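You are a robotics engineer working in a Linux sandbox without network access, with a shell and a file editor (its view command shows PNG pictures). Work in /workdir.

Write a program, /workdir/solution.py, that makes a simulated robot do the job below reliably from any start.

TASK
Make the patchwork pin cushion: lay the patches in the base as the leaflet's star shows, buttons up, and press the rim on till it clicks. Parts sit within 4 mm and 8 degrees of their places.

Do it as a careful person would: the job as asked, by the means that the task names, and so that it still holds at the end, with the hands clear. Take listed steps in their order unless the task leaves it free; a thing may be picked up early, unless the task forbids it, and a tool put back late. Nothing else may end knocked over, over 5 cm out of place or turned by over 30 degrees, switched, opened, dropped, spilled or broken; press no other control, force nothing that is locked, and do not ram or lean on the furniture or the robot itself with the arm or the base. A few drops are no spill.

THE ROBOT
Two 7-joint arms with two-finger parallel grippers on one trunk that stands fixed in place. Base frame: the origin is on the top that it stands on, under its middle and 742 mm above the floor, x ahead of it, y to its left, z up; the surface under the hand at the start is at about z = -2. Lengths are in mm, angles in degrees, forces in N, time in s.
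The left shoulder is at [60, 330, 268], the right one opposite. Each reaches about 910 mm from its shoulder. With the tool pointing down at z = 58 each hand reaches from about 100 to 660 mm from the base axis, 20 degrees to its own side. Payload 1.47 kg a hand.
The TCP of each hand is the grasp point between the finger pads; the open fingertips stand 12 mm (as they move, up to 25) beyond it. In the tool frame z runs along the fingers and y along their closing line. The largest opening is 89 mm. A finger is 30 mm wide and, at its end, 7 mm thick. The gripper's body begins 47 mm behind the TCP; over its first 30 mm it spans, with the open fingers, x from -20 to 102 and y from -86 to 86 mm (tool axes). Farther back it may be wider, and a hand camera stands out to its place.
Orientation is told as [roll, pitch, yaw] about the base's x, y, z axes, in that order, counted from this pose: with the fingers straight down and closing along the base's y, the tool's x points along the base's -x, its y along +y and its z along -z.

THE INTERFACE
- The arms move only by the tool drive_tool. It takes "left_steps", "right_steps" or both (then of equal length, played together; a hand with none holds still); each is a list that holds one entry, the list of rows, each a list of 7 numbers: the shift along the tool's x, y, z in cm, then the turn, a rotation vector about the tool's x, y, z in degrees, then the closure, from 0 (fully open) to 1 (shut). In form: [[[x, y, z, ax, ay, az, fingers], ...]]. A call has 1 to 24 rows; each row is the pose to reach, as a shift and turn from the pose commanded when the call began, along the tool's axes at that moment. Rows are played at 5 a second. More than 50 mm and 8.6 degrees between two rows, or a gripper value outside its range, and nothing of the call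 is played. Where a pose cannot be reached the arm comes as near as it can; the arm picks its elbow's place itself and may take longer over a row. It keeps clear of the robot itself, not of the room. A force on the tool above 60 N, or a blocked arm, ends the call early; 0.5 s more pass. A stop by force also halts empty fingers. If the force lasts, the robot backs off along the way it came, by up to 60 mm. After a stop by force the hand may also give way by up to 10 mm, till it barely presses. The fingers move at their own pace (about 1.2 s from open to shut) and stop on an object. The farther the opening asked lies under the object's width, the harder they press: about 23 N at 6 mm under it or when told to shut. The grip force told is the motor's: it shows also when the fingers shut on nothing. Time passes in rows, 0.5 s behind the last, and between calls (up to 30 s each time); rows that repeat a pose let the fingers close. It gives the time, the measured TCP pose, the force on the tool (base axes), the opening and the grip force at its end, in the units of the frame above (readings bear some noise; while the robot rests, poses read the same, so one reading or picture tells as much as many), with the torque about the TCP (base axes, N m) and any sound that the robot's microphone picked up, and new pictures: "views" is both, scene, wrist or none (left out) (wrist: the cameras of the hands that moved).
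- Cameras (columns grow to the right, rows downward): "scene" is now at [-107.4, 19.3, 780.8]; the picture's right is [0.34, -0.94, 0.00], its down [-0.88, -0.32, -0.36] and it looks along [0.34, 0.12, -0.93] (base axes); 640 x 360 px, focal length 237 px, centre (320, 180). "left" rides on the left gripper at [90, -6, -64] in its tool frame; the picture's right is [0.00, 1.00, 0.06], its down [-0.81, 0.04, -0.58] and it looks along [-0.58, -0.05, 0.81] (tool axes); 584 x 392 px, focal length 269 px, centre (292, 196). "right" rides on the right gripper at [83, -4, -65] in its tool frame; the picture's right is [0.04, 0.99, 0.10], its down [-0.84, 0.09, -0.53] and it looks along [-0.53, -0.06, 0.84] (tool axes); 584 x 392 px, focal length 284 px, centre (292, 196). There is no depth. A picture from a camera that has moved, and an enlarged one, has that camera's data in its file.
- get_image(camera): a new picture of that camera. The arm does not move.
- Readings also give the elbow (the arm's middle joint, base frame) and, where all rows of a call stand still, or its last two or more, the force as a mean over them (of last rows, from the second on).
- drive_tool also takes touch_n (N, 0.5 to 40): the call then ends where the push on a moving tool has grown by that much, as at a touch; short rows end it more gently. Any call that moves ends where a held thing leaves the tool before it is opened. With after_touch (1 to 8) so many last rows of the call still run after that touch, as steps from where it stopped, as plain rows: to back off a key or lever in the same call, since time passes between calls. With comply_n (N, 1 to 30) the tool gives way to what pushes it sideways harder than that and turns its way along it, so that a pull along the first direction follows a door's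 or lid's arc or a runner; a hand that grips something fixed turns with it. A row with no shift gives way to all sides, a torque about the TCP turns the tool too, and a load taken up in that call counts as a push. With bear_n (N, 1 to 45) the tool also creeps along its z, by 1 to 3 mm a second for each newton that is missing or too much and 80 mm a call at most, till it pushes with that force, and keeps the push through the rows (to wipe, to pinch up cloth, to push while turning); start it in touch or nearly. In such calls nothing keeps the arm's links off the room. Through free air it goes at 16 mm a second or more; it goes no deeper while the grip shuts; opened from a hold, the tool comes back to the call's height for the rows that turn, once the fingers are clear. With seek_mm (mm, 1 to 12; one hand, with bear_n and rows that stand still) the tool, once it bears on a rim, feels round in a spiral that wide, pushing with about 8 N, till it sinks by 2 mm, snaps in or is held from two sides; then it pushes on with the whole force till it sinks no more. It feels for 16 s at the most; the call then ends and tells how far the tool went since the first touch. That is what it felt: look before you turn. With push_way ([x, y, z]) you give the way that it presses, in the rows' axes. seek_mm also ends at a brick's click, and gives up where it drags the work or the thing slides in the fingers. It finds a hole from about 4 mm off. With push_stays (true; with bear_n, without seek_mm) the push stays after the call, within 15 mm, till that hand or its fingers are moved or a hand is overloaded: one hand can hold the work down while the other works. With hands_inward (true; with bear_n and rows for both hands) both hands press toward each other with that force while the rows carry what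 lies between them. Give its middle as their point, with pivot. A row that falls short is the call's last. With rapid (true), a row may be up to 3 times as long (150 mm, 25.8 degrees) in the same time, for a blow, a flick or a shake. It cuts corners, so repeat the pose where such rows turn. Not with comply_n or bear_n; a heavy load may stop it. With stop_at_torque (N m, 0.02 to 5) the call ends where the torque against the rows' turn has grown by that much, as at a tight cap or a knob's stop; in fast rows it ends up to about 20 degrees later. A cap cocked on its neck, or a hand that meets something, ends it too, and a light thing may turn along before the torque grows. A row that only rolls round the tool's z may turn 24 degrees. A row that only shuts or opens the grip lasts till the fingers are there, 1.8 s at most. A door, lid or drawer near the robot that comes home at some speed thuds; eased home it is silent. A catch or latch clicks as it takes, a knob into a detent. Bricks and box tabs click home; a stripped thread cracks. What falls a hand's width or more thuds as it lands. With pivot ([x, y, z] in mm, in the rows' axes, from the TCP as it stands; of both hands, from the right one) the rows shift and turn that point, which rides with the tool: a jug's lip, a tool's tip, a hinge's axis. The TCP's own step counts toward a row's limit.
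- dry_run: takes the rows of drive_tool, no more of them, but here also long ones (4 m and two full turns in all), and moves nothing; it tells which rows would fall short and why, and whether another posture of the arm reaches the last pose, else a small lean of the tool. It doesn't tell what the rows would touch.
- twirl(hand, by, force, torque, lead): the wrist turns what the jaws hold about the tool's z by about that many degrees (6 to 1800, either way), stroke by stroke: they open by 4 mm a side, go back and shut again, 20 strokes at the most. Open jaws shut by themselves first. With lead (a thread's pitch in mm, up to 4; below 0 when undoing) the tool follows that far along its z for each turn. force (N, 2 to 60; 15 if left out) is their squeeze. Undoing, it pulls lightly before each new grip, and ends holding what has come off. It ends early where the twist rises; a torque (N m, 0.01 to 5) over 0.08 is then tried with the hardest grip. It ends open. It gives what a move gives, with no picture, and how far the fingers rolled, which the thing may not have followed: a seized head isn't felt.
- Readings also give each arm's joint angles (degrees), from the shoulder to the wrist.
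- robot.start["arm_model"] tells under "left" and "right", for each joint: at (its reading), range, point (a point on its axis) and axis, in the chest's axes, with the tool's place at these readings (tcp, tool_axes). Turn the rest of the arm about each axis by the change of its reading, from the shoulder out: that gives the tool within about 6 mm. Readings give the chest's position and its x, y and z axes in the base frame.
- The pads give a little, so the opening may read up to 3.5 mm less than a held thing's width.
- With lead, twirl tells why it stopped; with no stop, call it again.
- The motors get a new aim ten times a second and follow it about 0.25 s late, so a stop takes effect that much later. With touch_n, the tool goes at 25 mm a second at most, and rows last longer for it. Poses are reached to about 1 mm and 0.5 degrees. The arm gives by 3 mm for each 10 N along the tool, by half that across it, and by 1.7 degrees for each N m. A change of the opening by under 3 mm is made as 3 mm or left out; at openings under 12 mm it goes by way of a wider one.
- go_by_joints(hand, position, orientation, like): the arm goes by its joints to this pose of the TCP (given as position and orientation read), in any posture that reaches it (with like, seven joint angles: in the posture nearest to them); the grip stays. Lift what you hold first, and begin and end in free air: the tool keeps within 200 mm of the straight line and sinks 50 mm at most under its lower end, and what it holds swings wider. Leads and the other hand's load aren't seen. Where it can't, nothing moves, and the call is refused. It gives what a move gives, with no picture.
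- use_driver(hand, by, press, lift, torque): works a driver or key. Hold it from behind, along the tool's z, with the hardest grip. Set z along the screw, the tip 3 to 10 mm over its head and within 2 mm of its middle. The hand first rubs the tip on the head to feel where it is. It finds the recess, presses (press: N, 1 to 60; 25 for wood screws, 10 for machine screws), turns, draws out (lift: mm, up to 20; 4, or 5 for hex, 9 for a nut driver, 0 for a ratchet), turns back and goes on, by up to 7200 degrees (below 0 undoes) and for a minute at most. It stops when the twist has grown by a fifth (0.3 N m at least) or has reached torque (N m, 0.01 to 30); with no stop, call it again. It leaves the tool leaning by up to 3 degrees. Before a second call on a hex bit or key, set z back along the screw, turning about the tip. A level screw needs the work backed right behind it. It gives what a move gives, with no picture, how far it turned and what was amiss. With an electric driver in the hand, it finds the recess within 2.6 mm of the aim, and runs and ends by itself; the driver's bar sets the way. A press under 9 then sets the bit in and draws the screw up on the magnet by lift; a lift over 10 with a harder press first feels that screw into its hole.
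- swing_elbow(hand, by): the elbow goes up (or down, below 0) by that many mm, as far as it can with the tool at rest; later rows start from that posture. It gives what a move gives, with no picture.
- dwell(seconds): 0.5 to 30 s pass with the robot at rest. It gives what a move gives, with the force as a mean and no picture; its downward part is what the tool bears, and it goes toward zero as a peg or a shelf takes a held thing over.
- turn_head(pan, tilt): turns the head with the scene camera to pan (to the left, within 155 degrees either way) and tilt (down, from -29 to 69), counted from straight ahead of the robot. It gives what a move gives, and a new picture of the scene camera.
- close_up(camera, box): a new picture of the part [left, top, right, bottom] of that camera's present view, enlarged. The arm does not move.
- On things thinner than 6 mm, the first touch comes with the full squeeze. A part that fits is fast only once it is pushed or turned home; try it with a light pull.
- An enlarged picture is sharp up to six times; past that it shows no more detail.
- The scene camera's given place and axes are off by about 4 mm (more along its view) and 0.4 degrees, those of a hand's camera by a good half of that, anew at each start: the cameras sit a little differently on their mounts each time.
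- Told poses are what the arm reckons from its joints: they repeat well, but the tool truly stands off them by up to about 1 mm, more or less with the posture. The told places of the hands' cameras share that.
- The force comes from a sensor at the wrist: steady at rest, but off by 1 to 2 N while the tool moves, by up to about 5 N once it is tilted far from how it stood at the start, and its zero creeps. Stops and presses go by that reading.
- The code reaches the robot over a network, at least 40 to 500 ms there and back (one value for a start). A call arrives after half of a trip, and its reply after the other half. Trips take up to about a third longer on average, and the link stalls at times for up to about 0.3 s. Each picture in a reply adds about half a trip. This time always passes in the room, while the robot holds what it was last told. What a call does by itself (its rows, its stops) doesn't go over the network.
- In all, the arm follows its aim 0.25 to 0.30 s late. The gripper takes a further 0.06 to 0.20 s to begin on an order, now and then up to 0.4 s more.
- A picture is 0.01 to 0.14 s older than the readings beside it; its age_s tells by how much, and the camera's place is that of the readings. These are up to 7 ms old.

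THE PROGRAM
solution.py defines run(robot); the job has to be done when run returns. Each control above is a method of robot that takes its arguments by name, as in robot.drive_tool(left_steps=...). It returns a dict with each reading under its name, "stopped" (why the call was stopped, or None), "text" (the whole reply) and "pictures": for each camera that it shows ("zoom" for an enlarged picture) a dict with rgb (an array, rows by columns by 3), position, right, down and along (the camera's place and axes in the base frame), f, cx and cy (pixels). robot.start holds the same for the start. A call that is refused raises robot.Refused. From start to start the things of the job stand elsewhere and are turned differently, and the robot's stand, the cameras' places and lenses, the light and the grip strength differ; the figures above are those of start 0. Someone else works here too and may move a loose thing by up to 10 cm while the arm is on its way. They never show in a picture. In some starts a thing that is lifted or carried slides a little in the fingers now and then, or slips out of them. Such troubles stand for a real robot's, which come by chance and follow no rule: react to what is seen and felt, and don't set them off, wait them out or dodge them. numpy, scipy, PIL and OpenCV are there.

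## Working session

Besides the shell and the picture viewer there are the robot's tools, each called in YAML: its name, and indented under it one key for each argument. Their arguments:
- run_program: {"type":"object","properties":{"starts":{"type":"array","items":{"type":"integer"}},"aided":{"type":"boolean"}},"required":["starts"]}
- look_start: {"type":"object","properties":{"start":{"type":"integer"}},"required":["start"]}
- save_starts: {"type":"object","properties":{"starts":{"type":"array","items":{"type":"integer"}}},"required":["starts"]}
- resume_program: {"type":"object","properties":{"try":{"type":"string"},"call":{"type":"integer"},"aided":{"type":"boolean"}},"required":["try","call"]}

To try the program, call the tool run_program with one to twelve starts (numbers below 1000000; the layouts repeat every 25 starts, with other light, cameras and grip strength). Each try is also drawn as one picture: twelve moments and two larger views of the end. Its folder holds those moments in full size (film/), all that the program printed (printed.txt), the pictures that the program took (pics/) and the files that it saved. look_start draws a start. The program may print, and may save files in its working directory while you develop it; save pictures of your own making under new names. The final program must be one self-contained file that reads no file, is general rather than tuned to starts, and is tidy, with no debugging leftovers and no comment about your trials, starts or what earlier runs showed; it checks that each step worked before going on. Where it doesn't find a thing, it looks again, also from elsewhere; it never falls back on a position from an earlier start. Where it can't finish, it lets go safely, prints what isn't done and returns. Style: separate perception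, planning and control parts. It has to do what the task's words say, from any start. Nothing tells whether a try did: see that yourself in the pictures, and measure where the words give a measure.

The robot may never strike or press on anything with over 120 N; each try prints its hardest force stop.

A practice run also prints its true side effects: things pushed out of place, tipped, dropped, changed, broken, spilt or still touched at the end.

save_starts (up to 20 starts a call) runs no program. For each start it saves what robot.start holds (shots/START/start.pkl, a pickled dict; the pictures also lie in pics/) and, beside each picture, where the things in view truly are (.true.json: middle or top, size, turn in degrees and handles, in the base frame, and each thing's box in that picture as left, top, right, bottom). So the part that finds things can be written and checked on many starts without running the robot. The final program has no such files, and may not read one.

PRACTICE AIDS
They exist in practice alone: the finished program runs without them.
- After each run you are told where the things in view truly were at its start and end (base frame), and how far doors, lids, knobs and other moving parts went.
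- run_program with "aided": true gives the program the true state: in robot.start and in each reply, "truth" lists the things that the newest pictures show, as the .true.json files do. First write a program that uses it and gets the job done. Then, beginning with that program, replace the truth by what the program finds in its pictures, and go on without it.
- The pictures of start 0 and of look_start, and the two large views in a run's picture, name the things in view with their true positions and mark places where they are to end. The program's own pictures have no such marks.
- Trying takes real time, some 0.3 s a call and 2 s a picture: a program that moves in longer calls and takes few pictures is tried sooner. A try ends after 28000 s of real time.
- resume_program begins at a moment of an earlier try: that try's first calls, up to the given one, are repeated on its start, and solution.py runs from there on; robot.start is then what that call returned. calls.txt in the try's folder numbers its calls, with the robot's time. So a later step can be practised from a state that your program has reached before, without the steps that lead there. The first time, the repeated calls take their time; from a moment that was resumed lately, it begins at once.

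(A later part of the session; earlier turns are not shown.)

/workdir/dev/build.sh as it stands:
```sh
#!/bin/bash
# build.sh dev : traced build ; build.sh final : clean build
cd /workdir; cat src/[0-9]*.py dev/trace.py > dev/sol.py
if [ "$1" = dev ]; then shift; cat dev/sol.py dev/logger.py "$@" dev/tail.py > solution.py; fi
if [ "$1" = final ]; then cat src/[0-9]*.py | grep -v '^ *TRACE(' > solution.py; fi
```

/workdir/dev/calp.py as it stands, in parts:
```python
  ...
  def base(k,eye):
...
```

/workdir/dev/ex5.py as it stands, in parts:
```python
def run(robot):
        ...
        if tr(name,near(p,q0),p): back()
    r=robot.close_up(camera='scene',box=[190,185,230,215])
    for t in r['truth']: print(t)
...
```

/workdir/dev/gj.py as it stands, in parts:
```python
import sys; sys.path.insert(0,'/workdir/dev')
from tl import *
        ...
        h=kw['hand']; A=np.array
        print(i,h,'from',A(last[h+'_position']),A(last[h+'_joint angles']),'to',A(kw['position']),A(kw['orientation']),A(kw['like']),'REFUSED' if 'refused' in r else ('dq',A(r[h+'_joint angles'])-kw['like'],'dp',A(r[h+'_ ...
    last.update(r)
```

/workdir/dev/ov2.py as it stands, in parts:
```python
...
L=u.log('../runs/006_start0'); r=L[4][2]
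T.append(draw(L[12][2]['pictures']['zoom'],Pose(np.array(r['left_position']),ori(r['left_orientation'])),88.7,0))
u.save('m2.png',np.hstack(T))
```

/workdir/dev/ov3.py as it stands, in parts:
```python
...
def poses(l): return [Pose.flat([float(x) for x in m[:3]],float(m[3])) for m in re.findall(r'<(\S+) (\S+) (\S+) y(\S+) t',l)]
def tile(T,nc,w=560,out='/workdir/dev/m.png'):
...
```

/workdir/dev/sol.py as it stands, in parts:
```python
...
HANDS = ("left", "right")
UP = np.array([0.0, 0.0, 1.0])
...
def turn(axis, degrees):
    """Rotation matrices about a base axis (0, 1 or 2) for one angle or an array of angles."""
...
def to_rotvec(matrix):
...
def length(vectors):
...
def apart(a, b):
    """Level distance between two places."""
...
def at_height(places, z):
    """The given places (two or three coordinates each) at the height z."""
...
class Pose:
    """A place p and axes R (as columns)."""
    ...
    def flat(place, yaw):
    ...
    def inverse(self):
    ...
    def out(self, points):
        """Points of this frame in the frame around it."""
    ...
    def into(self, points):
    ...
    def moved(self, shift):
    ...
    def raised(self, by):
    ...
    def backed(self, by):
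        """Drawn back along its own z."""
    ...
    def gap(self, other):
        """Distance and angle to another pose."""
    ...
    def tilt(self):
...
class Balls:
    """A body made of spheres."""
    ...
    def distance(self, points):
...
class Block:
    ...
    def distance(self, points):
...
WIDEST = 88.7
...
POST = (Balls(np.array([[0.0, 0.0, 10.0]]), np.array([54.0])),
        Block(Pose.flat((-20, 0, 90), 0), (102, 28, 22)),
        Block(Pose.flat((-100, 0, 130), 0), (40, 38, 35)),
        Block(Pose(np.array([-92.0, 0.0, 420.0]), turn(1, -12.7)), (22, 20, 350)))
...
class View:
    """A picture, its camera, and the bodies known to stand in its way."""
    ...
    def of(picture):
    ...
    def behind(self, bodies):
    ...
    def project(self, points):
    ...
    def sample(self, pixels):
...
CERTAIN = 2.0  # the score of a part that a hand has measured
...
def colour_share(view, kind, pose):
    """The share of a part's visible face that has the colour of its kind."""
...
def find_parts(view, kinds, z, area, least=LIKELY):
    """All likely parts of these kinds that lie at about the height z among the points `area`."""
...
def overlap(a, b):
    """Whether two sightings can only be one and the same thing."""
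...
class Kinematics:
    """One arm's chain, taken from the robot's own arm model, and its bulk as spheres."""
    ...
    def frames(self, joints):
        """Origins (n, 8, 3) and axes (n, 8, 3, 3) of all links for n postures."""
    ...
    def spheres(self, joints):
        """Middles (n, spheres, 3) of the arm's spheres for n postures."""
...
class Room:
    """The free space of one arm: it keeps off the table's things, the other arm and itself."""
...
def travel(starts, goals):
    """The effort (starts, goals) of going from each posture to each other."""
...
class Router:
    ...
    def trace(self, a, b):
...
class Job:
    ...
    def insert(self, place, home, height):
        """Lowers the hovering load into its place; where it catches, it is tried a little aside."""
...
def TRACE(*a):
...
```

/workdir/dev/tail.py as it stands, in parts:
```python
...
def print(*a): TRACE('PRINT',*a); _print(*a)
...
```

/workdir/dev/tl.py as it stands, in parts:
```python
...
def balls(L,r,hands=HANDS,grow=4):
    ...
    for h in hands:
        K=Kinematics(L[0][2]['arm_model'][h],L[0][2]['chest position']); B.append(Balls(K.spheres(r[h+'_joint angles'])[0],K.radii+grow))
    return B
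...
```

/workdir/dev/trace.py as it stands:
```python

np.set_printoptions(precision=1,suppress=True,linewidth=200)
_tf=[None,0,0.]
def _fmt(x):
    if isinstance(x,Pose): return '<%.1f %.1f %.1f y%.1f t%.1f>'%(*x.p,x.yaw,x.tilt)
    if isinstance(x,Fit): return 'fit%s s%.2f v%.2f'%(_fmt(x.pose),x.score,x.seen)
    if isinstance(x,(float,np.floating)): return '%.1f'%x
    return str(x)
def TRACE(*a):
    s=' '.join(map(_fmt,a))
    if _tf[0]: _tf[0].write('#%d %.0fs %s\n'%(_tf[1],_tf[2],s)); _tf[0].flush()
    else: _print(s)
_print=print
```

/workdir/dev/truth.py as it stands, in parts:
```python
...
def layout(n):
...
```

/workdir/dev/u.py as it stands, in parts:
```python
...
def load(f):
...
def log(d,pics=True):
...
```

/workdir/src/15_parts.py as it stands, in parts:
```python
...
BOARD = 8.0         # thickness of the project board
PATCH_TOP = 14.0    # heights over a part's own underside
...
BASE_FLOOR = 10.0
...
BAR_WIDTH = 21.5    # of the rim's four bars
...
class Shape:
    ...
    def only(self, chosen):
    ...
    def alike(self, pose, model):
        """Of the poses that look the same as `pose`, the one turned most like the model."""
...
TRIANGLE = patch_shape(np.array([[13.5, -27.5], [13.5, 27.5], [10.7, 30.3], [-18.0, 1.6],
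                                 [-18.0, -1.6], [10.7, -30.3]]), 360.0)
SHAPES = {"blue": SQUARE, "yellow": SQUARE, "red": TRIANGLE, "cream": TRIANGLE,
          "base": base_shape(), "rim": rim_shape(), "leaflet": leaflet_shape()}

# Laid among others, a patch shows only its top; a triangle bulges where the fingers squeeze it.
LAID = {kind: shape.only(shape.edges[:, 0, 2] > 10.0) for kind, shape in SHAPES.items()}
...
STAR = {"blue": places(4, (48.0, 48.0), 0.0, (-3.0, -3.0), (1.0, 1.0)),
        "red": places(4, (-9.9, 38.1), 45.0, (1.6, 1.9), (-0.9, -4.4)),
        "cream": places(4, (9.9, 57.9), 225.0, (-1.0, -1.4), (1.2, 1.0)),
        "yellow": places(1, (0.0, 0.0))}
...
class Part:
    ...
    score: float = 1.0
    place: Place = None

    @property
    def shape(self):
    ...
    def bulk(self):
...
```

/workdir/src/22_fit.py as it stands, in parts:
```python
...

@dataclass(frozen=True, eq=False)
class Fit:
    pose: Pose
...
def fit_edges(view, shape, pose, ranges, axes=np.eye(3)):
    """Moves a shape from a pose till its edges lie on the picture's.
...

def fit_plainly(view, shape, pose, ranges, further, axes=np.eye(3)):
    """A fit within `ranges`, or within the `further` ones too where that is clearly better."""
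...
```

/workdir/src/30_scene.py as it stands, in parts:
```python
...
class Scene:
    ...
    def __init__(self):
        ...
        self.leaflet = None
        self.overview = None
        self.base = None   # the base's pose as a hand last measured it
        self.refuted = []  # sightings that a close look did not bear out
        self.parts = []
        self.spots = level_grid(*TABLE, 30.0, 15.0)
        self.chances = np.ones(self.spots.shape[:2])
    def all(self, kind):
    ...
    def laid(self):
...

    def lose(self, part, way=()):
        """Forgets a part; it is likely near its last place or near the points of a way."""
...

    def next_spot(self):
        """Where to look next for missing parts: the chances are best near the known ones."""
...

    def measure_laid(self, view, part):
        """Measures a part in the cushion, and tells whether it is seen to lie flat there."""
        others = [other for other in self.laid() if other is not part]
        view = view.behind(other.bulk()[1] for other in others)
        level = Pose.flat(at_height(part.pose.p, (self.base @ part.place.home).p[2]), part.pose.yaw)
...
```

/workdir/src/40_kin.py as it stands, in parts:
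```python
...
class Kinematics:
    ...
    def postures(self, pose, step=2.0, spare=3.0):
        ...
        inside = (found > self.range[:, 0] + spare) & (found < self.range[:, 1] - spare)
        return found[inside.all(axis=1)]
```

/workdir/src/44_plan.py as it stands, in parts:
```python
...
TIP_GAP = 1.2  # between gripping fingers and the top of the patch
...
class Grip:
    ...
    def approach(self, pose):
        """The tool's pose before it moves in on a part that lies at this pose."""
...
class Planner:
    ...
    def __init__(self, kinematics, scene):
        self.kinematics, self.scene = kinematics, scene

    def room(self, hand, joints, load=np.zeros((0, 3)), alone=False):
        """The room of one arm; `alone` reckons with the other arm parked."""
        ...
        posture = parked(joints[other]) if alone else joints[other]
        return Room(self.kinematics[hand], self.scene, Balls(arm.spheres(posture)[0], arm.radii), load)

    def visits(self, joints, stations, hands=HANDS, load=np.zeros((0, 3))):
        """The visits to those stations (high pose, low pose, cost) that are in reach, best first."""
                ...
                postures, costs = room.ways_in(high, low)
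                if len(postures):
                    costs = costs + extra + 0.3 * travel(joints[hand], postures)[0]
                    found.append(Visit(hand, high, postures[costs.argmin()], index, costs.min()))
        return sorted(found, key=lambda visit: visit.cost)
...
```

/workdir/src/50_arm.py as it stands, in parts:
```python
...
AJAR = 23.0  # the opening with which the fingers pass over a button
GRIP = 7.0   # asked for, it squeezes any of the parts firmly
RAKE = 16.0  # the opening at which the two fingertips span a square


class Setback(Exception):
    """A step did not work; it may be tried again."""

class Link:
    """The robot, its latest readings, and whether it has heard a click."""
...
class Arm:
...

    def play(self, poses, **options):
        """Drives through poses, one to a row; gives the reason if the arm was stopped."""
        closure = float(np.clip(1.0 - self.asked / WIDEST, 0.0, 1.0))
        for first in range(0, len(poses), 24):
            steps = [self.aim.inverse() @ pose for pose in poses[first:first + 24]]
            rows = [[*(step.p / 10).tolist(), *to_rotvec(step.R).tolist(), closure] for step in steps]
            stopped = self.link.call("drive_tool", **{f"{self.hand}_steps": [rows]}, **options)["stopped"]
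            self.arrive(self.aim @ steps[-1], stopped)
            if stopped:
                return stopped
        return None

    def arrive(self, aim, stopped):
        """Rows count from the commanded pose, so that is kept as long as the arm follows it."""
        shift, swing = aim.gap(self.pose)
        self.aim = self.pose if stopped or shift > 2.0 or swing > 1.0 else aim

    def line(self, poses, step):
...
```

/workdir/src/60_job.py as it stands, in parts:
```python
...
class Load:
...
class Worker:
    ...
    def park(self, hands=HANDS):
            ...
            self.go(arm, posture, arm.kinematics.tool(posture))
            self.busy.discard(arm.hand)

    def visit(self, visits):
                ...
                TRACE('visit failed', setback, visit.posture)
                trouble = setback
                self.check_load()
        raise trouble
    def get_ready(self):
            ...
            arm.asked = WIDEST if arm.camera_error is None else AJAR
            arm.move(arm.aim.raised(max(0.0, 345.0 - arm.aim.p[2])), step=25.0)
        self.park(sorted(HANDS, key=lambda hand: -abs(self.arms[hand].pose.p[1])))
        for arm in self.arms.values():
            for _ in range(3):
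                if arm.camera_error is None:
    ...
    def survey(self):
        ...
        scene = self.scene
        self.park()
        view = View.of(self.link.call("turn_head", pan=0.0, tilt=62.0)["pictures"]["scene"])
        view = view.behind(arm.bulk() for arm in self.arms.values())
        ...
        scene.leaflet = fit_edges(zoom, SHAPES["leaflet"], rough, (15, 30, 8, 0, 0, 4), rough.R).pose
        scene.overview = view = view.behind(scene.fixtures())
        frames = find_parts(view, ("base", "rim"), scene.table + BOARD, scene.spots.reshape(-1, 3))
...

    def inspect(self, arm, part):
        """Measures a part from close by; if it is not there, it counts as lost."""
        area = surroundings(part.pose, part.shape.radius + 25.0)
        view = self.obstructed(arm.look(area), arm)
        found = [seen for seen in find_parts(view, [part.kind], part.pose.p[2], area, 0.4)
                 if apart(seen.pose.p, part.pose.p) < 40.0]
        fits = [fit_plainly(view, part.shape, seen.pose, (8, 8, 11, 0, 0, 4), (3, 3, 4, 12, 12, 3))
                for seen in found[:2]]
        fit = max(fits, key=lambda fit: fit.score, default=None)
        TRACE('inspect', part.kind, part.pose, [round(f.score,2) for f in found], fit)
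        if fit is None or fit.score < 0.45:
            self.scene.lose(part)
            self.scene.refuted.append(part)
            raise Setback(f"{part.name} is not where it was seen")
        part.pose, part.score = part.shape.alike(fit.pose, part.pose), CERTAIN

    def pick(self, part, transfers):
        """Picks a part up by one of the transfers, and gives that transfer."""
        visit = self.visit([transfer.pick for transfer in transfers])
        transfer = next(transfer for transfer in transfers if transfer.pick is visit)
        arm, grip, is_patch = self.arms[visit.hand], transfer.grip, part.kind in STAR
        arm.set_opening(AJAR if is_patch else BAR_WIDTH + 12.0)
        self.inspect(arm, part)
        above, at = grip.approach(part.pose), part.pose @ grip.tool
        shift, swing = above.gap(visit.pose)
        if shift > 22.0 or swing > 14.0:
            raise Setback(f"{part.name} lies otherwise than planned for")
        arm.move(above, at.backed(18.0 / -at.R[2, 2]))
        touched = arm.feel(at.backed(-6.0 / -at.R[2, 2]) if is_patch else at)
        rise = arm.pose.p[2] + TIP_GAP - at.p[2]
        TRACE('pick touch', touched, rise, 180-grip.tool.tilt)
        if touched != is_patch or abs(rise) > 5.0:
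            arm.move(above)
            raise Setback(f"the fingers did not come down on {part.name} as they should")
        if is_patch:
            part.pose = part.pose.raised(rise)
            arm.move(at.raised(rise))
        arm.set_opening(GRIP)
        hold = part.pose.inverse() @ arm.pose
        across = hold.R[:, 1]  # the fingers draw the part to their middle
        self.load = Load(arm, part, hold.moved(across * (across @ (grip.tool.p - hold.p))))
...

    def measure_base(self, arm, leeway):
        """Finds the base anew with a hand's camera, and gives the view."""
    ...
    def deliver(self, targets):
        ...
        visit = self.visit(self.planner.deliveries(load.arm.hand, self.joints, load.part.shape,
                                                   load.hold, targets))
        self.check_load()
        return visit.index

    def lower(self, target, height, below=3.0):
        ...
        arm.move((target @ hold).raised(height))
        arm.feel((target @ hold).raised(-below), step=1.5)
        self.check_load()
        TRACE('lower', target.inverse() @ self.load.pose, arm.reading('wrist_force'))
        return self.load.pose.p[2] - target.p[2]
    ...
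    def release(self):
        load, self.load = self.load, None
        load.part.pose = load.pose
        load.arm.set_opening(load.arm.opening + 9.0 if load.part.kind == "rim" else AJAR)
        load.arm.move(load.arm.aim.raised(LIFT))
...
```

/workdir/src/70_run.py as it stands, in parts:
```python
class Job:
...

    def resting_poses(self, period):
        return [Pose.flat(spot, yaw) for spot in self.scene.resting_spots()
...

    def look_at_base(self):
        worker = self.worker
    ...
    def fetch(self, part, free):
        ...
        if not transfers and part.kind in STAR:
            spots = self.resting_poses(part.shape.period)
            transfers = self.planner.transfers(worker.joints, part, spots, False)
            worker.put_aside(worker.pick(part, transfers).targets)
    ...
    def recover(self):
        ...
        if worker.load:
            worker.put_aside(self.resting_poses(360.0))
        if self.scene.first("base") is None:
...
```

```bash
cd /workdir; cat > /tmp/a.py <<'E'
import sys,glob,os,re
for d in sorted(glob.glob('/workdir/runs/01[13]*')):
    kind=None; out=[]
    for l in open(d+'/trace.txt'):
        w=l.split()
        if w[2]=='inspect': kind=w[3]; 
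        if w[2]=='gripped' and kind in('blue','yellow'): out.append('| %s'%w[0])
        if w[2]=='load' and kind in('blue','yellow'):
            m=re.findall(r'<(\S+) (\S+) (\S+) y(\S+) t(\S+)>',l)[1]; v=[float(x) for x in m]
            out.append(' '.join(m)+';' if max(map(abs,v))>1.2 else '.')
        if 'left the tool' in l or 'HEARD' in l: out.append('\n   !!'+kind+' '+l[:100].strip()+'\n')
    print(os.path.basename(d),' '.join(out))
E
python /tmp/a.py; for s in 0 1 2 6 7; do grep -h -B4 -A2 "left the tool" runs/013_start$s/trace.txt | grep -v plainly | cut -c1-200; echo; done;  grep -h -B4 -A2 "left the tool" runs/011_start*/trace.txt | grep -v plainly| cut -c1-200
```

```text
011_start1 | #25 . . | #43 . . . . . | #84 0.9 -1.3 1.6 0.3 1.1; . . . . | #124 . . | #142 . . . . .
011_start2 | #25 0.6 -0.4 1.5 0.1 0.9; . | #43 . . | #61 | #73 . . | #93 . .
011_start6 | #25 . . | #46 | #55 . . . 0.8 -0.0 1.8 -0.5 1.2; . | #96 . 1.5 -1.3 -0.0 -0.0 0.0; | #117 | #130 . . .
013_start0 | #27 . . | #46 0.6 -0.5 -0.0 -1.5 0.0; . | #66 . . | #85 -0.2 1.4 0.0 -4.0 0.0; .
013_start1 | #25 . . | #44 . . | #63 1.5 0.5 0.0 0.2 0.0; . | #82 . .
013_start2 | #25 0.3 -0.3 1.5 0.2 1.2; . | #44 0.6 -0.6 1.4 -0.3 0.9; . | #63 . . | #85 . . 
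   !!red #256 436s HEARD thud
 
   !!red #256 436s STOP go_by_joints stopped (right hand): the held thing left the tool; the commanded pose i
 
   !!red #256 436s visit failed stopped (right hand): the held thing left the tool; the commanded pose is now

013_start3 | #25 . . | #44 . . | #63 . . | #86 . . 
   !!red #151 256s STOP drive_tool stopped in row 8 (right hand): the held thing left the tool; the commanded

013_start4 | #28 . . | #47 . . | #70 . . | #89 0.5 -1.3 -0.0 -0.3 0.0; .
013_start5 | #28 . . | #47 . . | #66 . . | #85 . . | #401 . .
013_start6 | #42 . . | #64 . . | #83 . . | #105 | #121 1.4 -0.3 -0.0 -0.6 0.0; .
013_start7 | #42 . . | #61 -1.4 -0.2 0.0 -0.2 0.0; 0.9 0.1 1.8 0.0 0.9; | #80 . . | #102 . .


#249 419s gripped 10.0 14.3
#254 433s visit failed go_by_joints was refused: it found no way there; nothing moved [ 40.8  47.  -18.   67.3   7.6  81.4 156.4]
#254 433s PRINT Trying again: go_by_joints was refused: it found no way there; nothing moved
#256 436s HEARD thud
#256 436s STOP go_by_joints stopped (right hand): the held thing left the tool; the commanded pose is now the measured one
#256 436s visit failed stopped (right hand): the held thing left the tool; the commanded pose is now the measured one [14.8 41.2  0.3 83.4  0.  40.4 -0.3]
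#257 438s PRINT Trying again: a red patch slipped out of the fingers
#262 446s look_out [710. -60.  15.] 21 ['red']
```

```bash
cd /workdir; dev/build.sh; cat > /tmp/a.py <<'E'
import sys; sys.path.insert(0,'/workdir/dev')
from tl import *
import glob,os
def clear(L,r,h):
    o=HANDS[1-HANDS.index(h)]
    K={x:Kinematics(L[0][2]['arm_model'][x],L[0][2]['chest position']) for x in HANDS}
    A=K[h].spheres(r[h+'_joint angles'])[0]; B=K[o].spheres(r[o+'_joint angles'])[0]
    D=cdist(A,B)-K[h].radii[:,None]-K[o].radii
    i,j=np.unravel_index(D.argmin(),D.shape)
    P=np.array([b.distance(A)-K[h].radii for b in POST]); k,m=np.unravel_index(P.argmin(),P.shape)
    lk=K[h].links; near,far=lk[:,None],lk[None]; S=cdist(A,A)-K[h].radii[:,None]-K[h].radii; S[~((near<=2)&(far>=5)|(near<=4)&(far>=7))]=999
    a,b=np.unravel_index(S.argmin(),S.shape)
    return (round(D.min()),int(i),int(j)),(round(P.min()),int(k),int(m)),(round(S.min()),int(a),int(b))
for run,c,h in (('013_start3',339,'right'),('013_start4',269,'left')):
    L=u.log('/workdir/runs/'+run,False); print(run,clear(L,L[c][2],h))
for d in sorted(glob.glob('/workdir/runs/01[13]*')):
    L=u.log(d,False); C=[clear(L,r,h) for n,kw,r in L if 'left_position' in r and n!='close_up' for h in HANDS]
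    print(os.path.basename(d),[min(c[i] for c in C) for i in range(3)])
E
python /tmp/a.py; for r in 011_start1 011_start2 011_start6 013_start2 013_start6; do echo $r; python dev/gj.py $r 0 1000 | grep REFUSED; done
```

```text
013_start3 ((-6, 26, 7), (129, 1, 35), (186, 20, 32))
013_start4 ((22, 31, 2), (153, 3, 13), (209, 20, 29))
011_start1 [(109, 8, 26), (44, 1, 30), (98, 9, 21)]
011_start2 [(257, 30, 30), (182, 3, 8), (97, 4, 22)]
011_start6 [(121, 9, 34), (168, 3, 8), (143, 20, 29)]
013_start0 [(50, 6, 34), (19, 1, 30), (39, 3, 31)]
013_start1 [(42, 4, 26), (54, 1, 31), (54, 2, 34)]
013_start2 [(43, 8, 34), (48, 1, 37), (72, 4, 22)]
013_start3 [(-7, 7, 26), (26, 3, 26), (14, 2, 34)]
013_start4 [(21, 3, 31), (77, 1, 34), (100, 9, 21)]
013_start5 [(25, 6, 29), (16, 1, 30), (39, 4, 34)]
013_start6 [(130, 4, 34), (168, 3, 8), (99, 10, 21)]
013_start7 [(227, 30, 30), (170, 3, 8), (121, 10, 21)]
011_start1
011_start2
011_start6
013_start2
254 right from [-213. -473.  796.] [ -68.   17. -119.   22.    8.  115.   71.] to [ 173. -634.  589.] [ -6.  33. -26.] [-22.  26. -66.  31. -15. 147. 105.] REFUSED
013_start6
```

```bash
cd /workdir; cat > dev/carry.py <<'E'
import sys; sys.path.insert(0,'/workdir/dev')
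from tl import *
import glob,os
for d in sorted(glob.glob('/workdir/runs/'+sys.argv[1]+'*')):
    L=u.log(d,False); K={x:Kinematics(L[0][2]['arm_model'][x],L[0][2]['chest position']) for x in HANDS}; last={}; out=[]
    for i,(n,kw,r) in enumerate(L):
        if n=='go_by_joints' and 'refused' not in r:
            h=kw['hand']
            if 9<last[h+'_opening']<15:
                o,a=K[h].frames(np.linspace(last[h+'_joint angles'],r[h+'_joint angles'],30)); p=o[:,7]; R=a[:,7]
                up=R[0].T@UP; tilt=np.degrees(np.arccos(np.clip((R@up)[:,2],-1,1))); dist=length(np.diff(p,axis=0)).sum()
                out.append('#%d z%d..%d t%d d%d %.1fs'%(i,p[:,2].min(),p[:,2].max(),tilt.max(),dist,r['time']-last['time']))
        last.update(r)
    print(os.path.basename(d),' | '.join(out))
E
python dev/carry.py 013
```

```text
013_start0 #29 z113..117 t0 d316 2.6s | #48 z107..114 t3 d214 1.8s | #49 z114..118 t3 d203 1.5s | #68 z113..113 t0 d418 2.6s | #87 z116..123 t1 d355 2.1s | #106 z115..115 t0 d129 3.1s | #125 z114..116 t0 d250 2.1s
013_start1 #27 z107..117 t0 d217 2.0s | #46 z108..120 t0 d382 2.6s | #65 z109..123 t0 d281 1.7s | #84 z102..119 t1 d320 2.5s | #108 z109..113 t0 d185 1.6s | #154 z94..107 t0 d203 1.6s | #166 z101..109 t0 d201 1.3s | #212 z94..107 t0 d241 2.2s | #224 z102..109 t0 d241 2.1s | #243 z109..119 t0 d220 3.1s | #262 z108..139 t0 d305 2.8s | #281 z109..119 t0 d398 3.6s | #300 z108..112 t0 d112 2.6s | #346 z98..107 t0 d169 1.7s | #363 z109..111 t0 d160 2.2s | #409 z95..107 t0 d153 2.5s | #425 z102..109 t0 d172 2.0s | #471 z95..108 t0 d165 2.1s | #486 z109..113 t0 d120 1.5s
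013_start2 #27 z109..121 t0 d218 2.6s | #46 z109..120 t0 d295 2.0s | #65 z110..112 t0 d393 2.5s | #87 z96..114 t6 d274 2.6s | #106 z111..113 t0 d186 1.6s | #128 z110..119 t0 d297 3.3s | #147 z107..112 t0 d268 4.9s | #193 z101..110 t2 d151 2.3s | #206 z106..113 t2 d167 2.3s | #231 z96..105 t24 d624 3.4s | #251 z105..626 t37 d785 7.1s | #252 z626..943 t35 d659 1.8s | #253 z796..943 t30 d534 3.3s | #256 z707..795 t21 d276 1.9s
013_start3 #27 z111..112 t0 d217 1.5s | #46 z110..114 t1 d386 2.9s | #65 z114..115 t1 d302 2.0s | #88 z107..136 t4 d280 2.1s | #107 z112..125 t0 d186 1.6s | #129 z113..116 t0 d295 2.7s | #163 z111..122 t0 d231 2.8s | #185 z112..167 t8 d430 5.0s | #204 z112..114 t0 d219 2.0s | #227 z112..115 t0 d194 1.4s | #264 z112..113 t0 d144 2.3s | #332 z102..120 t12 d205 1.6s | #333 z116..143 t12 d270 2.0s
013_start4 #30 z107..107 t0 d217 1.6s | #49 z103..110 t2 d306 2.3s | #72 z109..115 t4 d268 3.1s | #91 z111..127 t5 d370 3.0s | #110 z108..121 t0 d188 1.9s | #129 z109..119 t0 d220 2.9s | #148 z109..121 t0 d268 4.8s | #170 z109..112 t0 d410 2.2s | #193 z109..110 t0 d195 2.3s | #224 z108..119 t0 d216 2.5s | #249 z108..117 t0 d222 5.0s
013_start5 #30 z113..117 t0 d218 2.3s | #49 z115..115 t0 d383 2.9s | #68 z114..115 t0 d396 2.5s | #87 z109..129 t7 d476 3.2s | #106 z116..116 t0 d188 1.7s | #125 z116..116 t0 d296 2.6s | #144 z114..116 t0 d226 3.4s | #163 z116..133 t3 d408 5.3s | #188 z116..118 t0 d109 2.9s | #234 z102..114 t0 d174 1.8s | #246 z108..116 t0 d171 2.1s | #265 z115..119 t0 d121 1.6s | #311 z101..114 t1 d220 2.5s | #323 z109..116 t0 d153 1.5s | #345 z112..119 t0 d233 1.8s | #370 z112..118 t1 d325 1.6s | #403 z116..121 t1 d215 2.1s
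013_start6 #44 z107..109 t0 d214 1.4s | #66 z107..138 t7 d307 1.9s | #85 z109..113 t0 d396 1.5s | #107 z96..102 t0 d242 1.4s | #123 z103..114 t1 d176 1.6s | #145 z110..112 t0 d184 2.0s | #167 z108..122 t3 d301 3.1s | #186 z108..114 t0 d267 4.8s | #205 z110..134 t4 d338 2.3s | #242 z110..114 t0 d159 2.1s | #288 z98..108 t0 d254 1.9s | #300 z110..112 t0 d197 1.3s | #346 z98..108 t0 d108 1.0s | #358 z110..110 t0 d106 1.7s
013_start7 #44 z112..124 t0 d219 2.0s | #63 z113..124 t0 d295 2.2s | #82 z113..115 t0 d392 1.9s | #104 z103..113 t15 d125 2.5s | #105 z109..118 t16 d155 2.3s | #124 z114..115 t0 d131 2.7s | #146 z115..119 t0 d243 2.5s | #165 z113..116 t0 d265 5.2s | #184 z111..121 t7 d332 2.8s | #230 z98..112 t2 d208 2.1s | #245 z114..117 t0 d203 2.5s | #264 z115..115 t0 d101 2.7s | #310 z101..113 t0 d215 2.5s | #322 z115..115 t0 d119 1.6s
```

```bash
cd /workdir; cat > /tmp/a.py <<'E'
import json,glob,collections,sys
sys.path.insert(0,'/workdir/dev')
keys=collections.Counter(); ex={}
for f in glob.glob('/workdir/shots/*/pics/*.true.json'):
    for t in json.load(open(f))['things']:
        if 'patch' in t['name'] or 'rim' in t['name']:
            k=(t['name'],tuple(sorted(t))); keys[k]+=1; ex[k]=(f,t)
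for k in keys: print(keys[k],ex[k])
from truth import *
for n in range(25):
    P,z=layout(n); b=dict(P)['base']
    print(n,'base',b.p,round(b.yaw),'n',sum(k in('sq','tr') for k,p in P),'rim',dict(P).get('rim',b).p,'off:',[(k,int(p.p[0]),int(p.p[1])) for k,p in P if k in('sq','tr') and (p.p[0]<130 or min(apart(p.p,(60,330)),apart(p.p,(60,-330)))<215)])
E
python /tmp/a.py
```

```text
667 ('/workdir/shots/34/pics/000_left.true.json', {'name': 'square patch', 'centre': [483.0, -234.0, 14.0], 'size': [47.0, 47.0, 26.0], 'yaw': 80.0, 'tilt': 0, 'foot_top_z': [-1.0, 30.0], 'box': [21, 143, 59, 174]})
1113 ('/workdir/shots/34/pics/000_left.true.json', {'name': 'three-cornered patch', 'centre': [404.0, 34.0, 10.0], 'size': [42.0, 42.0, 26.0], 'yaw': -93.0, 'tilt': 0, 'foot_top_z': [-7.0, 27.0], 'box': [157, 112, 189, 141]})
175 ('/workdir/shots/34/pics/000_left.true.json', {'name': 'cushion rim', 'centre': [467.0, 360.0, 11.0], 'size': [181.0, 181.0, 20.0], 'yaw': 82.0, 'tilt': 0, 'foot_top_z': [1.0, 21.0], 'box': [304, 108, 444, 227]})
278 ('/workdir/shots/34/pics/000_scene.true.json', {'name': 'square patch', 'centre': [900.0, 314.0, 6.0], 'size': [47.0, 47.0, 26.0], 'yaw': 139.0, 'tilt': 0, 'foot_top_z': [-9.0, 22.0]})
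414 ('/workdir/shots/34/pics/000_scene.true.json', {'name': 'three-cornered patch', 'centre': [753.0, 302.0, 2.0], 'size': [42.0, 42.0, 26.0], 'yaw': -116.0, 'tilt': 0, 'foot_top_z': [-15.0, 19.0]})
20 ('/workdir/shots/28/pics/000_left.true.json', {'name': 'cushion rim', 'centre': [398.0, -276.0, 14.0], 'size': [181.0, 181.0, 20.0], 'yaw': 11.0, 'tilt': 0, 'foot_top_z': [4.0, 23.0]})
0 base [263. 174.   6.] -88 n 13 rim [ 360. -179.    6.] off: [('sq', 86, -82), ('tr', -2, -186), ('sq', 193, 492), ('tr', 187, 421), ('tr', 205, 318)]
1 base [ 342. -149.    1.] -79 n 13 rim [ 520. -388.    0.] off: [('sq', 197, -470)]
2 base [592.   -7.4   2. ] 78 n 13 rim [515. 272.   1.] off: [('tr', 257, -279)]
3 base [318.  72.   4.] -96 n 13 rim [ 398. -276.    4.] off: [('sq', 70, -204), ('tr', 274, 327), ('tr', -42, -214)]
4 base [297.  55.   0.] -80 n 13 rim [ 483. -205.    0.] off: [('sq', 180, 359), ('sq', 151, -221), ('tr', 184, 288), ('tr', 217, 188), ('tr', 192, -334)]
5 base [327. 155.   7.] -98 n 13 rim [ 429. -140.    7.] off: [('sq', 109, -218), ('tr', 222, 396)]
6 base [567.  13.   3.] 76 n 13 rim [519. 305.   2.] off: []
7 base [566.8  19.3   6. ] 84 n 13 rim [478. 371.   5.] off: []
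8 base [266.  55.  -1.] -83 n 13 rim [ 431. -176.   -1.] off: [('sq', 165, 364), ('sq', 33, -214), ('sq', 264, 377), ('tr', 165, 293), ('tr', 264, 306), ('tr', 193, 192), ('tr', 124, -222)]
9 base [562.  79.   1.] 83 n 13 rim [467. 360.   1.] off: []
10 base [308.   7.   2.] -91 n 13 rim [ 447. -304.    1.] off: [('sq', 251, 327), ('sq', -1, -224), ('tr', 241, 257), ('tr', 185, -202), ('tr', 100, -235)]
11 base [ 543. -215.    1.] 30 n 13 rim [756.   4.   1.] off: [('sq', 246, -341), ('tr', 188, -264)]
12 base [605.8 -23.7   5. ] 84 n 13 rim [523. 335.   4.] off: []
13 base [576.8 -21.7   7. ] 84 n 13 rim [508. 250.   6.] off: []
14 base [ 538. -136.    3.] 104 n 13 rim [353.  80.   3.] off: []
15 base [ 522. -267.    2.] 11 n 13 rim [742. -73.   2.] off: [('sq', 219, -387), ('sq', 200, -289), ('tr', 171, -197)]
16 base [576.8  32.1   4. ] 85 n 13 rim [467. 316.   4.] off: []
17 base [233.1 115.4  -1. ] -93 n 13 rim [ 310. -216.   -1.] off: [('sq', 189, 438), ('sq', 29, -155), ('tr', 176, 368), ('tr', 186, 263), ('tr', 0, -227)]
18 base [311. 179.   4.] -91 n 13 rim [ 406. -111.    3.] off: [('sq', 15, -206), ('tr', 247, 429), ('tr', 261, 326), ('tr', 123, -183)]
19 base [ 326. -151.    7.] -76 n 11 rim [ 535. -413.    7.] off: []
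20 base [306. 110.  -1.] -83 n 13 rim [ 482. -165.   -1.] off: [('sq', 206, 420), ('sq', 111, -150), ('tr', 205, 349), ('tr', 233, 248), ('tr', 111, -228)]
21 base [290. 157.   3.] -81 n 11 rim [ 447. -190.    2.] off: [('sq', 69, -145), ('tr', 212, 292)]
22 base [293.   77.2   7. ] -89 n 13 rim [ 432. -243.    7.] off: [('sq', 228, 397), ('sq', 205, -322), ('tr', 220, 326), ('tr', 237, 223), ('tr', 137, -238)]
23 base [337. 104.  -1.] -100 n 13 rim [ 418. -175.   -2.] off: [('sq', 158, -195), ('tr', 93, -99)]
24 base [303.  87.  -2.] -80 n 12 rim [ 499. -211.   -3.] off: [('sq', 187, 392), ('tr', 191, 321), ('tr', 223, 221), ('tr', 161, -337)]
```

```bash
cd /workdir; cat > /tmp/a.py <<'E'
import sys; sys.path.insert(0,'/workdir/dev')
from ov3 import *
T=[]
for s in range(8):
    L=u.log('/workdir/runs/013_start%d'%s)
    i=next(i for i,(n,kw,r) in enumerate(L) if n=='close_up' and kw['camera']=='scene')
    v=View.of(L[i][2]['pictures']['zoom'])
    l=next(l for l in open('/workdir/runs/013_start%d/trace.txt'%s) if 'survey' in l); P=poses(l)[1]
    a,b=np.meshgrid(np.linspace(-210,210,840),np.linspace(1,0,600))
    pts=P.out(np.stack([a,-95+152*b,4+260*b],-1))
    T.append(v.sample(v.project(pts)).astype('u1'))
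tile(T,4,400)
E
python /tmp/a.py
```

```text
(no output)
```

View /workdir/dev/m.png

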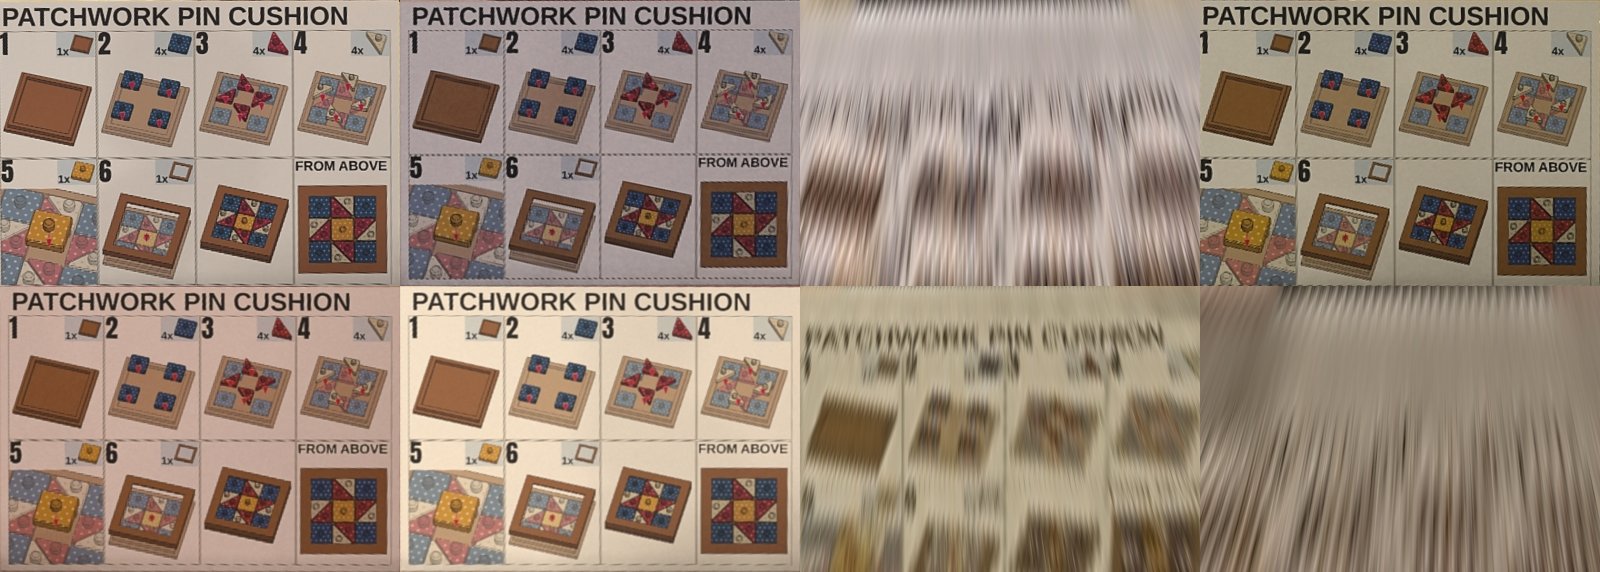

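```bash
cd /workdir; cp -r src /tmp/src_013; cat > /tmp/ed.py <<'E'
def sub(f,a,b,n=1):
    p='/workdir/src/'+f; s=open(p).read()
    assert s.count(a)>=1,(f,a)
    assert n==0 or s.count(a)==n,(f,a,s.count(a))
    open(p,'w').write(s.replace(a,b))
def between(f,a,b,new):
    p='/workdir/src/'+f; s=open(p).read(); i=s.index(a); j=s.index(b,i) if b else len(s)
    open(p,'w').write(s[:i]+new+s[j:])
E
cp /tmp/ed.py dev/ed.py; cat > /tmp/e1.py <<'E'
import sys; sys.path.insert(0,'/workdir/dev')
from ed import *
between('15_parts.py','# Laid among others','@dataclass(frozen=True, eq=False)\nclass Place','''# Laid among others, a patch shows only its top.
LAID = {kind: shape.only(shape.edges[:, 0, 2] > 10.0) for kind, shape in SHAPES.items()}


''')
between('22_fit.py','def fit_plainly',None,'''def fit_tilt(view, shape, plain, ranges, axes=np.eye(3)):
    """A freer fit in place of a plain one, where it is clearly better and clearly tilted."""
    free = fit_edges(view, shape, plain.pose, ranges, axes)
    TRACE('plainly', plain, free)
    return free if free.score > plain.score + 0.06 and free.pose.gap(plain.pose)[1] > 6.0 else plain


def fit_on_level(view, shape, pose, z):
    """The fit of a patch that was seen at a pose, given that it truly lies at the height z."""
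    ray = pose.raised(PATCH_TOP).p - view.camera.p
    return fit_edges(view, shape, pose.moved(ray * (z - pose.p[2]) / ray[2]), (3, 3, 0, 0, 0, 4))
''')
sub('40_kin.py','''        return found[inside.all(axis=1)]''','''        return found[inside.all(axis=1) & (np.abs(found[:, 2]) < 120.0)]  # the elbow stays on top''')
sub('44_plan.py','''        self.kinematics, self.scene = kinematics, scene
''','''        self.kinematics, self.scene = kinematics, scene
        self.shunned = {hand: [] for hand in HANDS}  # postures in which an arm could not go on
''')
sub('44_plan.py','''        return Room(self.kinematics[hand], self.scene, Balls(arm.spheres(posture)[0], arm.radii), load)''',
'''        bulk = Balls(arm.spheres(posture)[0], arm.radii + 20.0 * (arm.links == 0))
        return Room(self.kinematics[hand], self.scene, bulk, load)''')
sub('44_plan.py','''                if len(postures):
                    costs = costs + extra + 0.3 * travel(joints[hand], postures)[0]
''','''                if len(load):  # the wrist must not turn over with something in the fingers
                    steady = np.abs(postures[:, 4] - joints[hand][4]) < 100.0
                    postures, costs = postures[steady], costs[steady]
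                if len(postures):
                    costs = costs + extra + 0.3 * travel(joints[hand], postures)[0]
                    costs += sum(300.0 * (travel(bad, postures)[0] < 25.0) for bad in self.shunned[hand])
''')
sub('30_scene.py','''        self.parts = []
''','''        self.vacated = []  # places from which a patch was taken
        self.parts = []
''')
between('30_scene.py','    def measure_laid',None,'''    def levels(self, place):
        """The heights at which a patch may lie flat near a place."""
        if np.abs(self.base.into(place)[:2]).max() < 75.0:
            return [self.base.p[2] + BASE_FLOOR]
        return [self.table, self.table + BOARD]

    def measure_loose(self, view, part, area):
        """The best fit of a loose part near the pose at which it is thought to be."""
        if part.kind not in STAR:
            plain = fit_edges(view, part.shape, part.pose, (14, 14, 9, 0, 0, 4))
            return fit_edges(view, part.shape, plain.pose, (2, 2, 4, 4, 4, 1))
        found = [seen for seen in find_parts(view, [part.kind], part.pose.p[2], area, 0.4)
                 if apart(seen.pose.p, part.pose.p) < 40.0
                 and not any(overlap(seen, other) for other in self.laid() if other.kind == part.kind)]
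        fits = [fit_on_level(view, part.shape, seen.pose, z)
                for seen in found[:2] for z in self.levels(seen.pose.p)]
        plain = max(fits, key=lambda fit: fit.score, default=Fit(part.pose, 0.0, 0.0))
        TRACE('levels', *fits)
        return fit_tilt(view, part.shape, plain, (4, 4, 6, 14, 14, 3)) if fits else plain

    def measure_laid(self, view, part):
        """Measures a part in the cushion, and tells whether it is seen to lie flat there."""
        others = [other for other in self.laid() if other is not part]
        view = view.behind(other.bulk()[1] for other in others)
        level = Pose.flat(at_height(part.pose.p, (self.base @ part.place.home).p[2]), part.pose.yaw)
        plain = fit_edges(view, LAID[part.kind], level, (5, 5, 0, 0, 0, 8))
        fit = fit_tilt(view, LAID[part.kind], plain, (3, 3, 7, 15, 15, 3))
        TRACE('laid', part.kind, plain, fit, self.base.into(plain.pose.p) - part.place.home.p, level.inverse() @ plain.pose, colour_share(view, part.kind, plain.pose))
        part.pose = plain.pose
        return plain.score > 0.3 and colour_share(view, part.kind, plain.pose) > 0.4

    def resting_poses(self, period):
        """Poses on bare spots, where a patch can be put down for a new grip."""
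        spots = [spot for spot in self.vacated
                 if all(apart(spot, part.pose.p) > part.shape.radius + 38.0
                        for part in self.parts if part.place is None and not part.held)]
        return [Pose.flat(spot, yaw) for spot in spots for yaw in np.arange(0.0, period, 45.0)]
''')
sub('15_parts.py','''    place: Place = None
''','''    place: Place = None
    held: bool = False
''')
sub('50_arm.py','''GRIP = 7.0   # asked for, it squeezes any of the parts firmly
''','''GRIP = 7.0   # asked for, it squeezes any of the parts firmly
PINCH = 12.0  # holds a soft triangle's button without curling the patch
''')
sub('50_arm.py','''class Link:''','''class Shortfall(Setback):
    """An arm could not reach a pose from the posture that it is in."""

    def __init__(self, arm):
        super().__init__(f"the {arm.hand} arm fell short")
        self.hand, self.posture = arm.hand, arm.joints


class Link:''')
between('50_arm.py','    def play(','    def arrive','''    def play(self, poses, **options):
        """Drives through poses, one to a row; gives the reason if a force stopped the arm."""
        closure = float(np.clip(1.0 - self.asked / WIDEST, 0.0, 1.0))
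        for first in range(0, len(poses), 24):
            steps = [self.aim.inverse() @ pose for pose in poses[first:first + 24]]
            rows = [[*(step.p / 10).tolist(), *to_rotvec(step.R).tolist(), closure] for step in steps]
            reply = self.link.call("drive_tool", **{f"{self.hand}_steps": [rows]}, **options)
            self.arrive(self.aim @ steps[-1], reply["stopped"])
            if "left the tool" in str(reply["stopped"]):
                raise Setback(reply["stopped"])
            if reply["stopped"]:
                return reply["stopped"]
            if "out of reach" in reply["text"]:
                raise Shortfall(self)
        return None

''')
between('60_job.py','    def inspect(','    def measure_base','''    def inspect(self, arm, part):
        """Measures a part from close by and gives the view; if it is not there, it counts as lost."""
        area = surroundings(part.pose, part.shape.radius + 25.0)
        view = self.obstructed(arm.look(area), arm)
        fit = self.scene.measure_loose(view, part, area)
        TRACE('inspect', part.kind, part.pose, fit)
        if fit.score < 0.45:
            self.scene.lose(part)
            self.scene.refuted.append(part)
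            raise Setback(f"{part.name} is not where it was seen")
        part.pose, part.score = part.shape.alike(fit.pose, part.pose), CERTAIN
        return view

    def close_in(self, arm, part, grip, view):
        """Brings the fingers round a part; they feel for a patch's top to be sure of its height."""
        for _ in range(2):
            at = part.pose @ grip.tool
            slant = 1.0 / -at.R[2, 2]
            arm.move(at.backed(18.0 * slant))
            if part.kind not in STAR:
                if not arm.feel(at):
                    return
                break
            touched = arm.feel(at.backed(-(BOARD + 4.0) * slant))
            rise = arm.pose.p[2] + TIP_GAP - at.p[2]
            TRACE('pick touch', touched, rise, 180-grip.tool.tilt)
            if not touched or rise > BOARD + 2.0:
                break
            if abs(rise) < 2.5:
                return arm.move(at.raised(max(rise, 0.0)))
            arm.move(at.backed(18.0 * slant))
            part.pose = fit_on_level(view, part.shape, part.pose, part.pose.p[2] + rise).pose
        arm.move(grip.approach(part.pose))
        raise Setback(f"the fingers did not come down on {part.name} as they should")

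    def pick(self, part, transfers):
        """Picks a part up by one of the transfers, and gives that transfer."""
        visit = self.visit([transfer.pick for transfer in transfers])
        transfer = next(transfer for transfer in transfers if transfer.pick is visit)
        arm, grip = self.arms[visit.hand], transfer.grip
        arm.set_opening(AJAR if part.kind in STAR else BAR_WIDTH + 12.0)
        view = self.inspect(arm, part)
        above = grip.approach(part.pose)
        shift, swing = above.gap(visit.pose)
        if shift > 22.0 or swing > 14.0:
            raise Setback(f"{part.name} lies otherwise than planned for")
        self.close_in(arm, part, grip, view)
        arm.set_opening(PINCH if part.shape is TRIANGLE else GRIP)
        hold = part.pose.inverse() @ arm.pose
        across = hold.R[:, 1]  # the fingers draw the part to their middle
        self.load = Load(arm, part, hold.moved(across * (across @ (grip.tool.p - hold.p))))
        self.scene.take(part)
        TRACE('gripped', arm.opening, arm.reading('grip_force'), self.load.pose)
        arm.move(arm.aim.raised(14.0), above, step=10.0)
        return transfer

    def check_load(self):
        """Squeezes the load to feel whether it is still there; if not, it counts as lost."""
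        if self.load is None:
            return
        load, asked = self.load, self.load.arm.asked
        load.arm.set_opening(GRIP)
        load.arm.play([load.arm.aim] * 3)
        if load.arm.opening > GRIP + 2.0:
            return load.arm.set_opening(asked)
        self.load = None
        load.arm.set_opening(AJAR)
        load.part.pose = load.pose
        self.scene.lose(load.part)
        raise Setback(f"{load.part.name} slipped out of the fingers")

    def measure_load(self):
        """Finds how the held part sits in the fingers now."""
        load, tool, shape = self.load, self.load.arm.pose, self.load.part.shape
        view = load.arm.look(surroundings(load.pose, shape.radius + 8.0))
        level = turn(2, tool.yaw)
        if load.part.kind in STAR:
            plain = fit_edges(view, shape, load.pose, (5, 1.5, 0, 0, 0, 8), level)
            fit = fit_tilt(view, shape, plain, (6, 1, 6, 2, 14, 4), level)
        else:
            fit = fit_edges(view, shape, load.pose, (6, 2, 10, 7, 4, 2), level)
        TRACE('load', fit, load.pose.inverse() @ fit.pose)
        if fit.score < 0.35 or colour_share(view, load.part.kind, fit.pose) < 0.4:
            raise Setback(f"{load.part.name} is not seen clearly in the fingers")
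        load.hold = fit.pose.inverse() @ tool

''')
sub('60_job.py','''                                                   load.hold, targets))
        self.check_load()
''','''                                                   load.hold, targets))
''')
sub('60_job.py','''step=1.5)
        self.check_load()
''','''step=1.5)
''')
sub('60_job.py','''        load.part.pose = load.pose
        load.arm.set_opening(load''','''        load.part.pose, load.part.held = load.pose, False
        load.arm.set_opening(load''')
between('30_scene.py','    def lose(','    def next_spot','''    def take(self, part):
        """Notes that a part is in the fingers; the spot where a patch lay flat is bare now."""
        part.held = True
        if part.kind in STAR and part.pose.tilt < 1.0 and part.pose.p[2] < self.base.p[2] + 2.0:
            self.vacated = [spot for spot in self.vacated if apart(spot, part.pose.p) > 20.0]
            self.vacated.append(part.pose.p)

    def lose(self, part):
        """Forgets a part; it is likely near its last place."""
        self.parts.remove(part)
        self.chances += 3.0 * np.exp(-0.5 * (apart(self.spots, part.pose.p) / 90.0) ** 2)

''')
between('70_run.py','    def resting_poses','    def look_at_base','')
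sub('70_run.py','''            spots = self.resting_poses(part.shape.period)
''','''            spots = [pose for pose in self.scene.resting_poses(part.shape.period)
                     if self.planner.handy(pose.p)]
''')
sub('70_run.py','''self.resting_poses(360.0)''','''self.scene.resting_poses(360.0)''')
sub('44_plan.py','''    def visits(''','''    def handy(self, place):
        """Whether a hand can come straight down on a place, turned any way."""
        reaches = [apart(place, arm.shoulder) for arm in self.kinematics.values()]
        return place[0] > 170.0 and 225.0 < min(reaches) < 560.0

    def visits(''')
sub('70_run.py','''                trouble = setback
''','''                if isinstance(setback, Shortfall):
                    self.planner.shunned[setback.hand].append(setback.posture)
                trouble = setback
''')
sub('60_job.py','''            self.busy.discard(arm.hand)
''','''            if self.scene.leaflet is not None:
                self.busy.discard(arm.hand)
''')
sub('60_job.py','''        self.park()
        view = View.of(self.link.call("turn_head"''','''        self.park(sorted(HANDS, key=lambda hand: -abs(self.arms[hand].pose.p[1])))
        view = View.of(self.link.call("turn_head"''')
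sub('60_job.py','''step=25.0)
        self.park(sorted(HANDS, key=lambda hand: -abs(self.arms[hand].pose.p[1])))
        for arm in self.arms.values():
''','''step=25.0)
''')
sub('60_job.py','scene.overview = view = view','view = view')
sub('30_scene.py','''        self.overview = None
''','')
E
python /tmp/e1.py && dev/build.sh dev && python -c "import solution" && sed -n 40,90p src/60_job.py
```

```text
        if postures is None:
            raise Setback(f"the {arm.hand} arm has no free way")
        arm.follow(postures, pose)

    def park(self, hands=HANDS):
        """Till the leaflet is found the shoulders stay as they are: they swing below its top."""
        for arm in (self.arms[hand] for hand in hands if hand in self.busy):
            posture = parked(arm.joints, arm.joints[0] if self.scene.leaflet is None else 25.0)
            self.go(arm, posture, arm.kinematics.tool(posture))
            if self.scene.leaflet is not None:
                self.busy.discard(arm.hand)

    def visit(self, visits):
        """Makes the first of the visits that proves possible, and gives it."""
        trouble = Setback("the place is out of reach")
        for visit in visits[:5]:
            try:
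                self.park([hand for hand in HANDS if hand != visit.hand])
                self.busy.add(visit.hand)
                self.go(self.arms[visit.hand], visit.posture, visit.pose)
                return visit
            except Setback as setback:
                TRACE('visit failed', setback, visit.posture)
                trouble = setback
                self.check_load()
        raise trouble

    def get_ready(self):
        for arm in self.arms.values():
            arm.calibrate(arm.lens)
            arm.asked = WIDEST if arm.camera_error is None else AJAR
            arm.move(arm.aim.raised(max(0.0, 345.0 - arm.aim.p[2])), step=25.0)
            for _ in range(3):
                if arm.camera_error is None:
                    arm.move(arm.aim.spun(25.0))
                    arm.calibrate(arm.look())
            if arm.camera_error is None:
                arm.camera_error = np.zeros(3)
            arm.set_opening(AJAR)

    def survey(self):
        """Looks over the whole table with the head's camera, the arms out of its way."""
        scene = self.scene
        self.park(sorted(HANDS, key=lambda hand: -abs(self.arms[hand].pose.p[1])))
        view = View.of(self.link.call("turn_head", pan=0.0, tilt=62.0)["pictures"]["scene"])
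        view = view.behind(arm.bulk() for arm in self.arms.values())
        rough = find_leaflet(view, scene.table).pose
        zoom = self.link.close_up("scene", view, rough.out(1.15 * SHAPES["leaflet"].edges))
        scene.leaflet = fit_edges(zoom, SHAPES["leaflet"], rough, (15, 30, 8, 0, 0, 4), rough.R).pose
        view = view.behind(scene.fixtures())
        frames = find_parts(view, ("base", "rim"), scene.table + BOARD, scene.spots.reshape(-1, 3))
```

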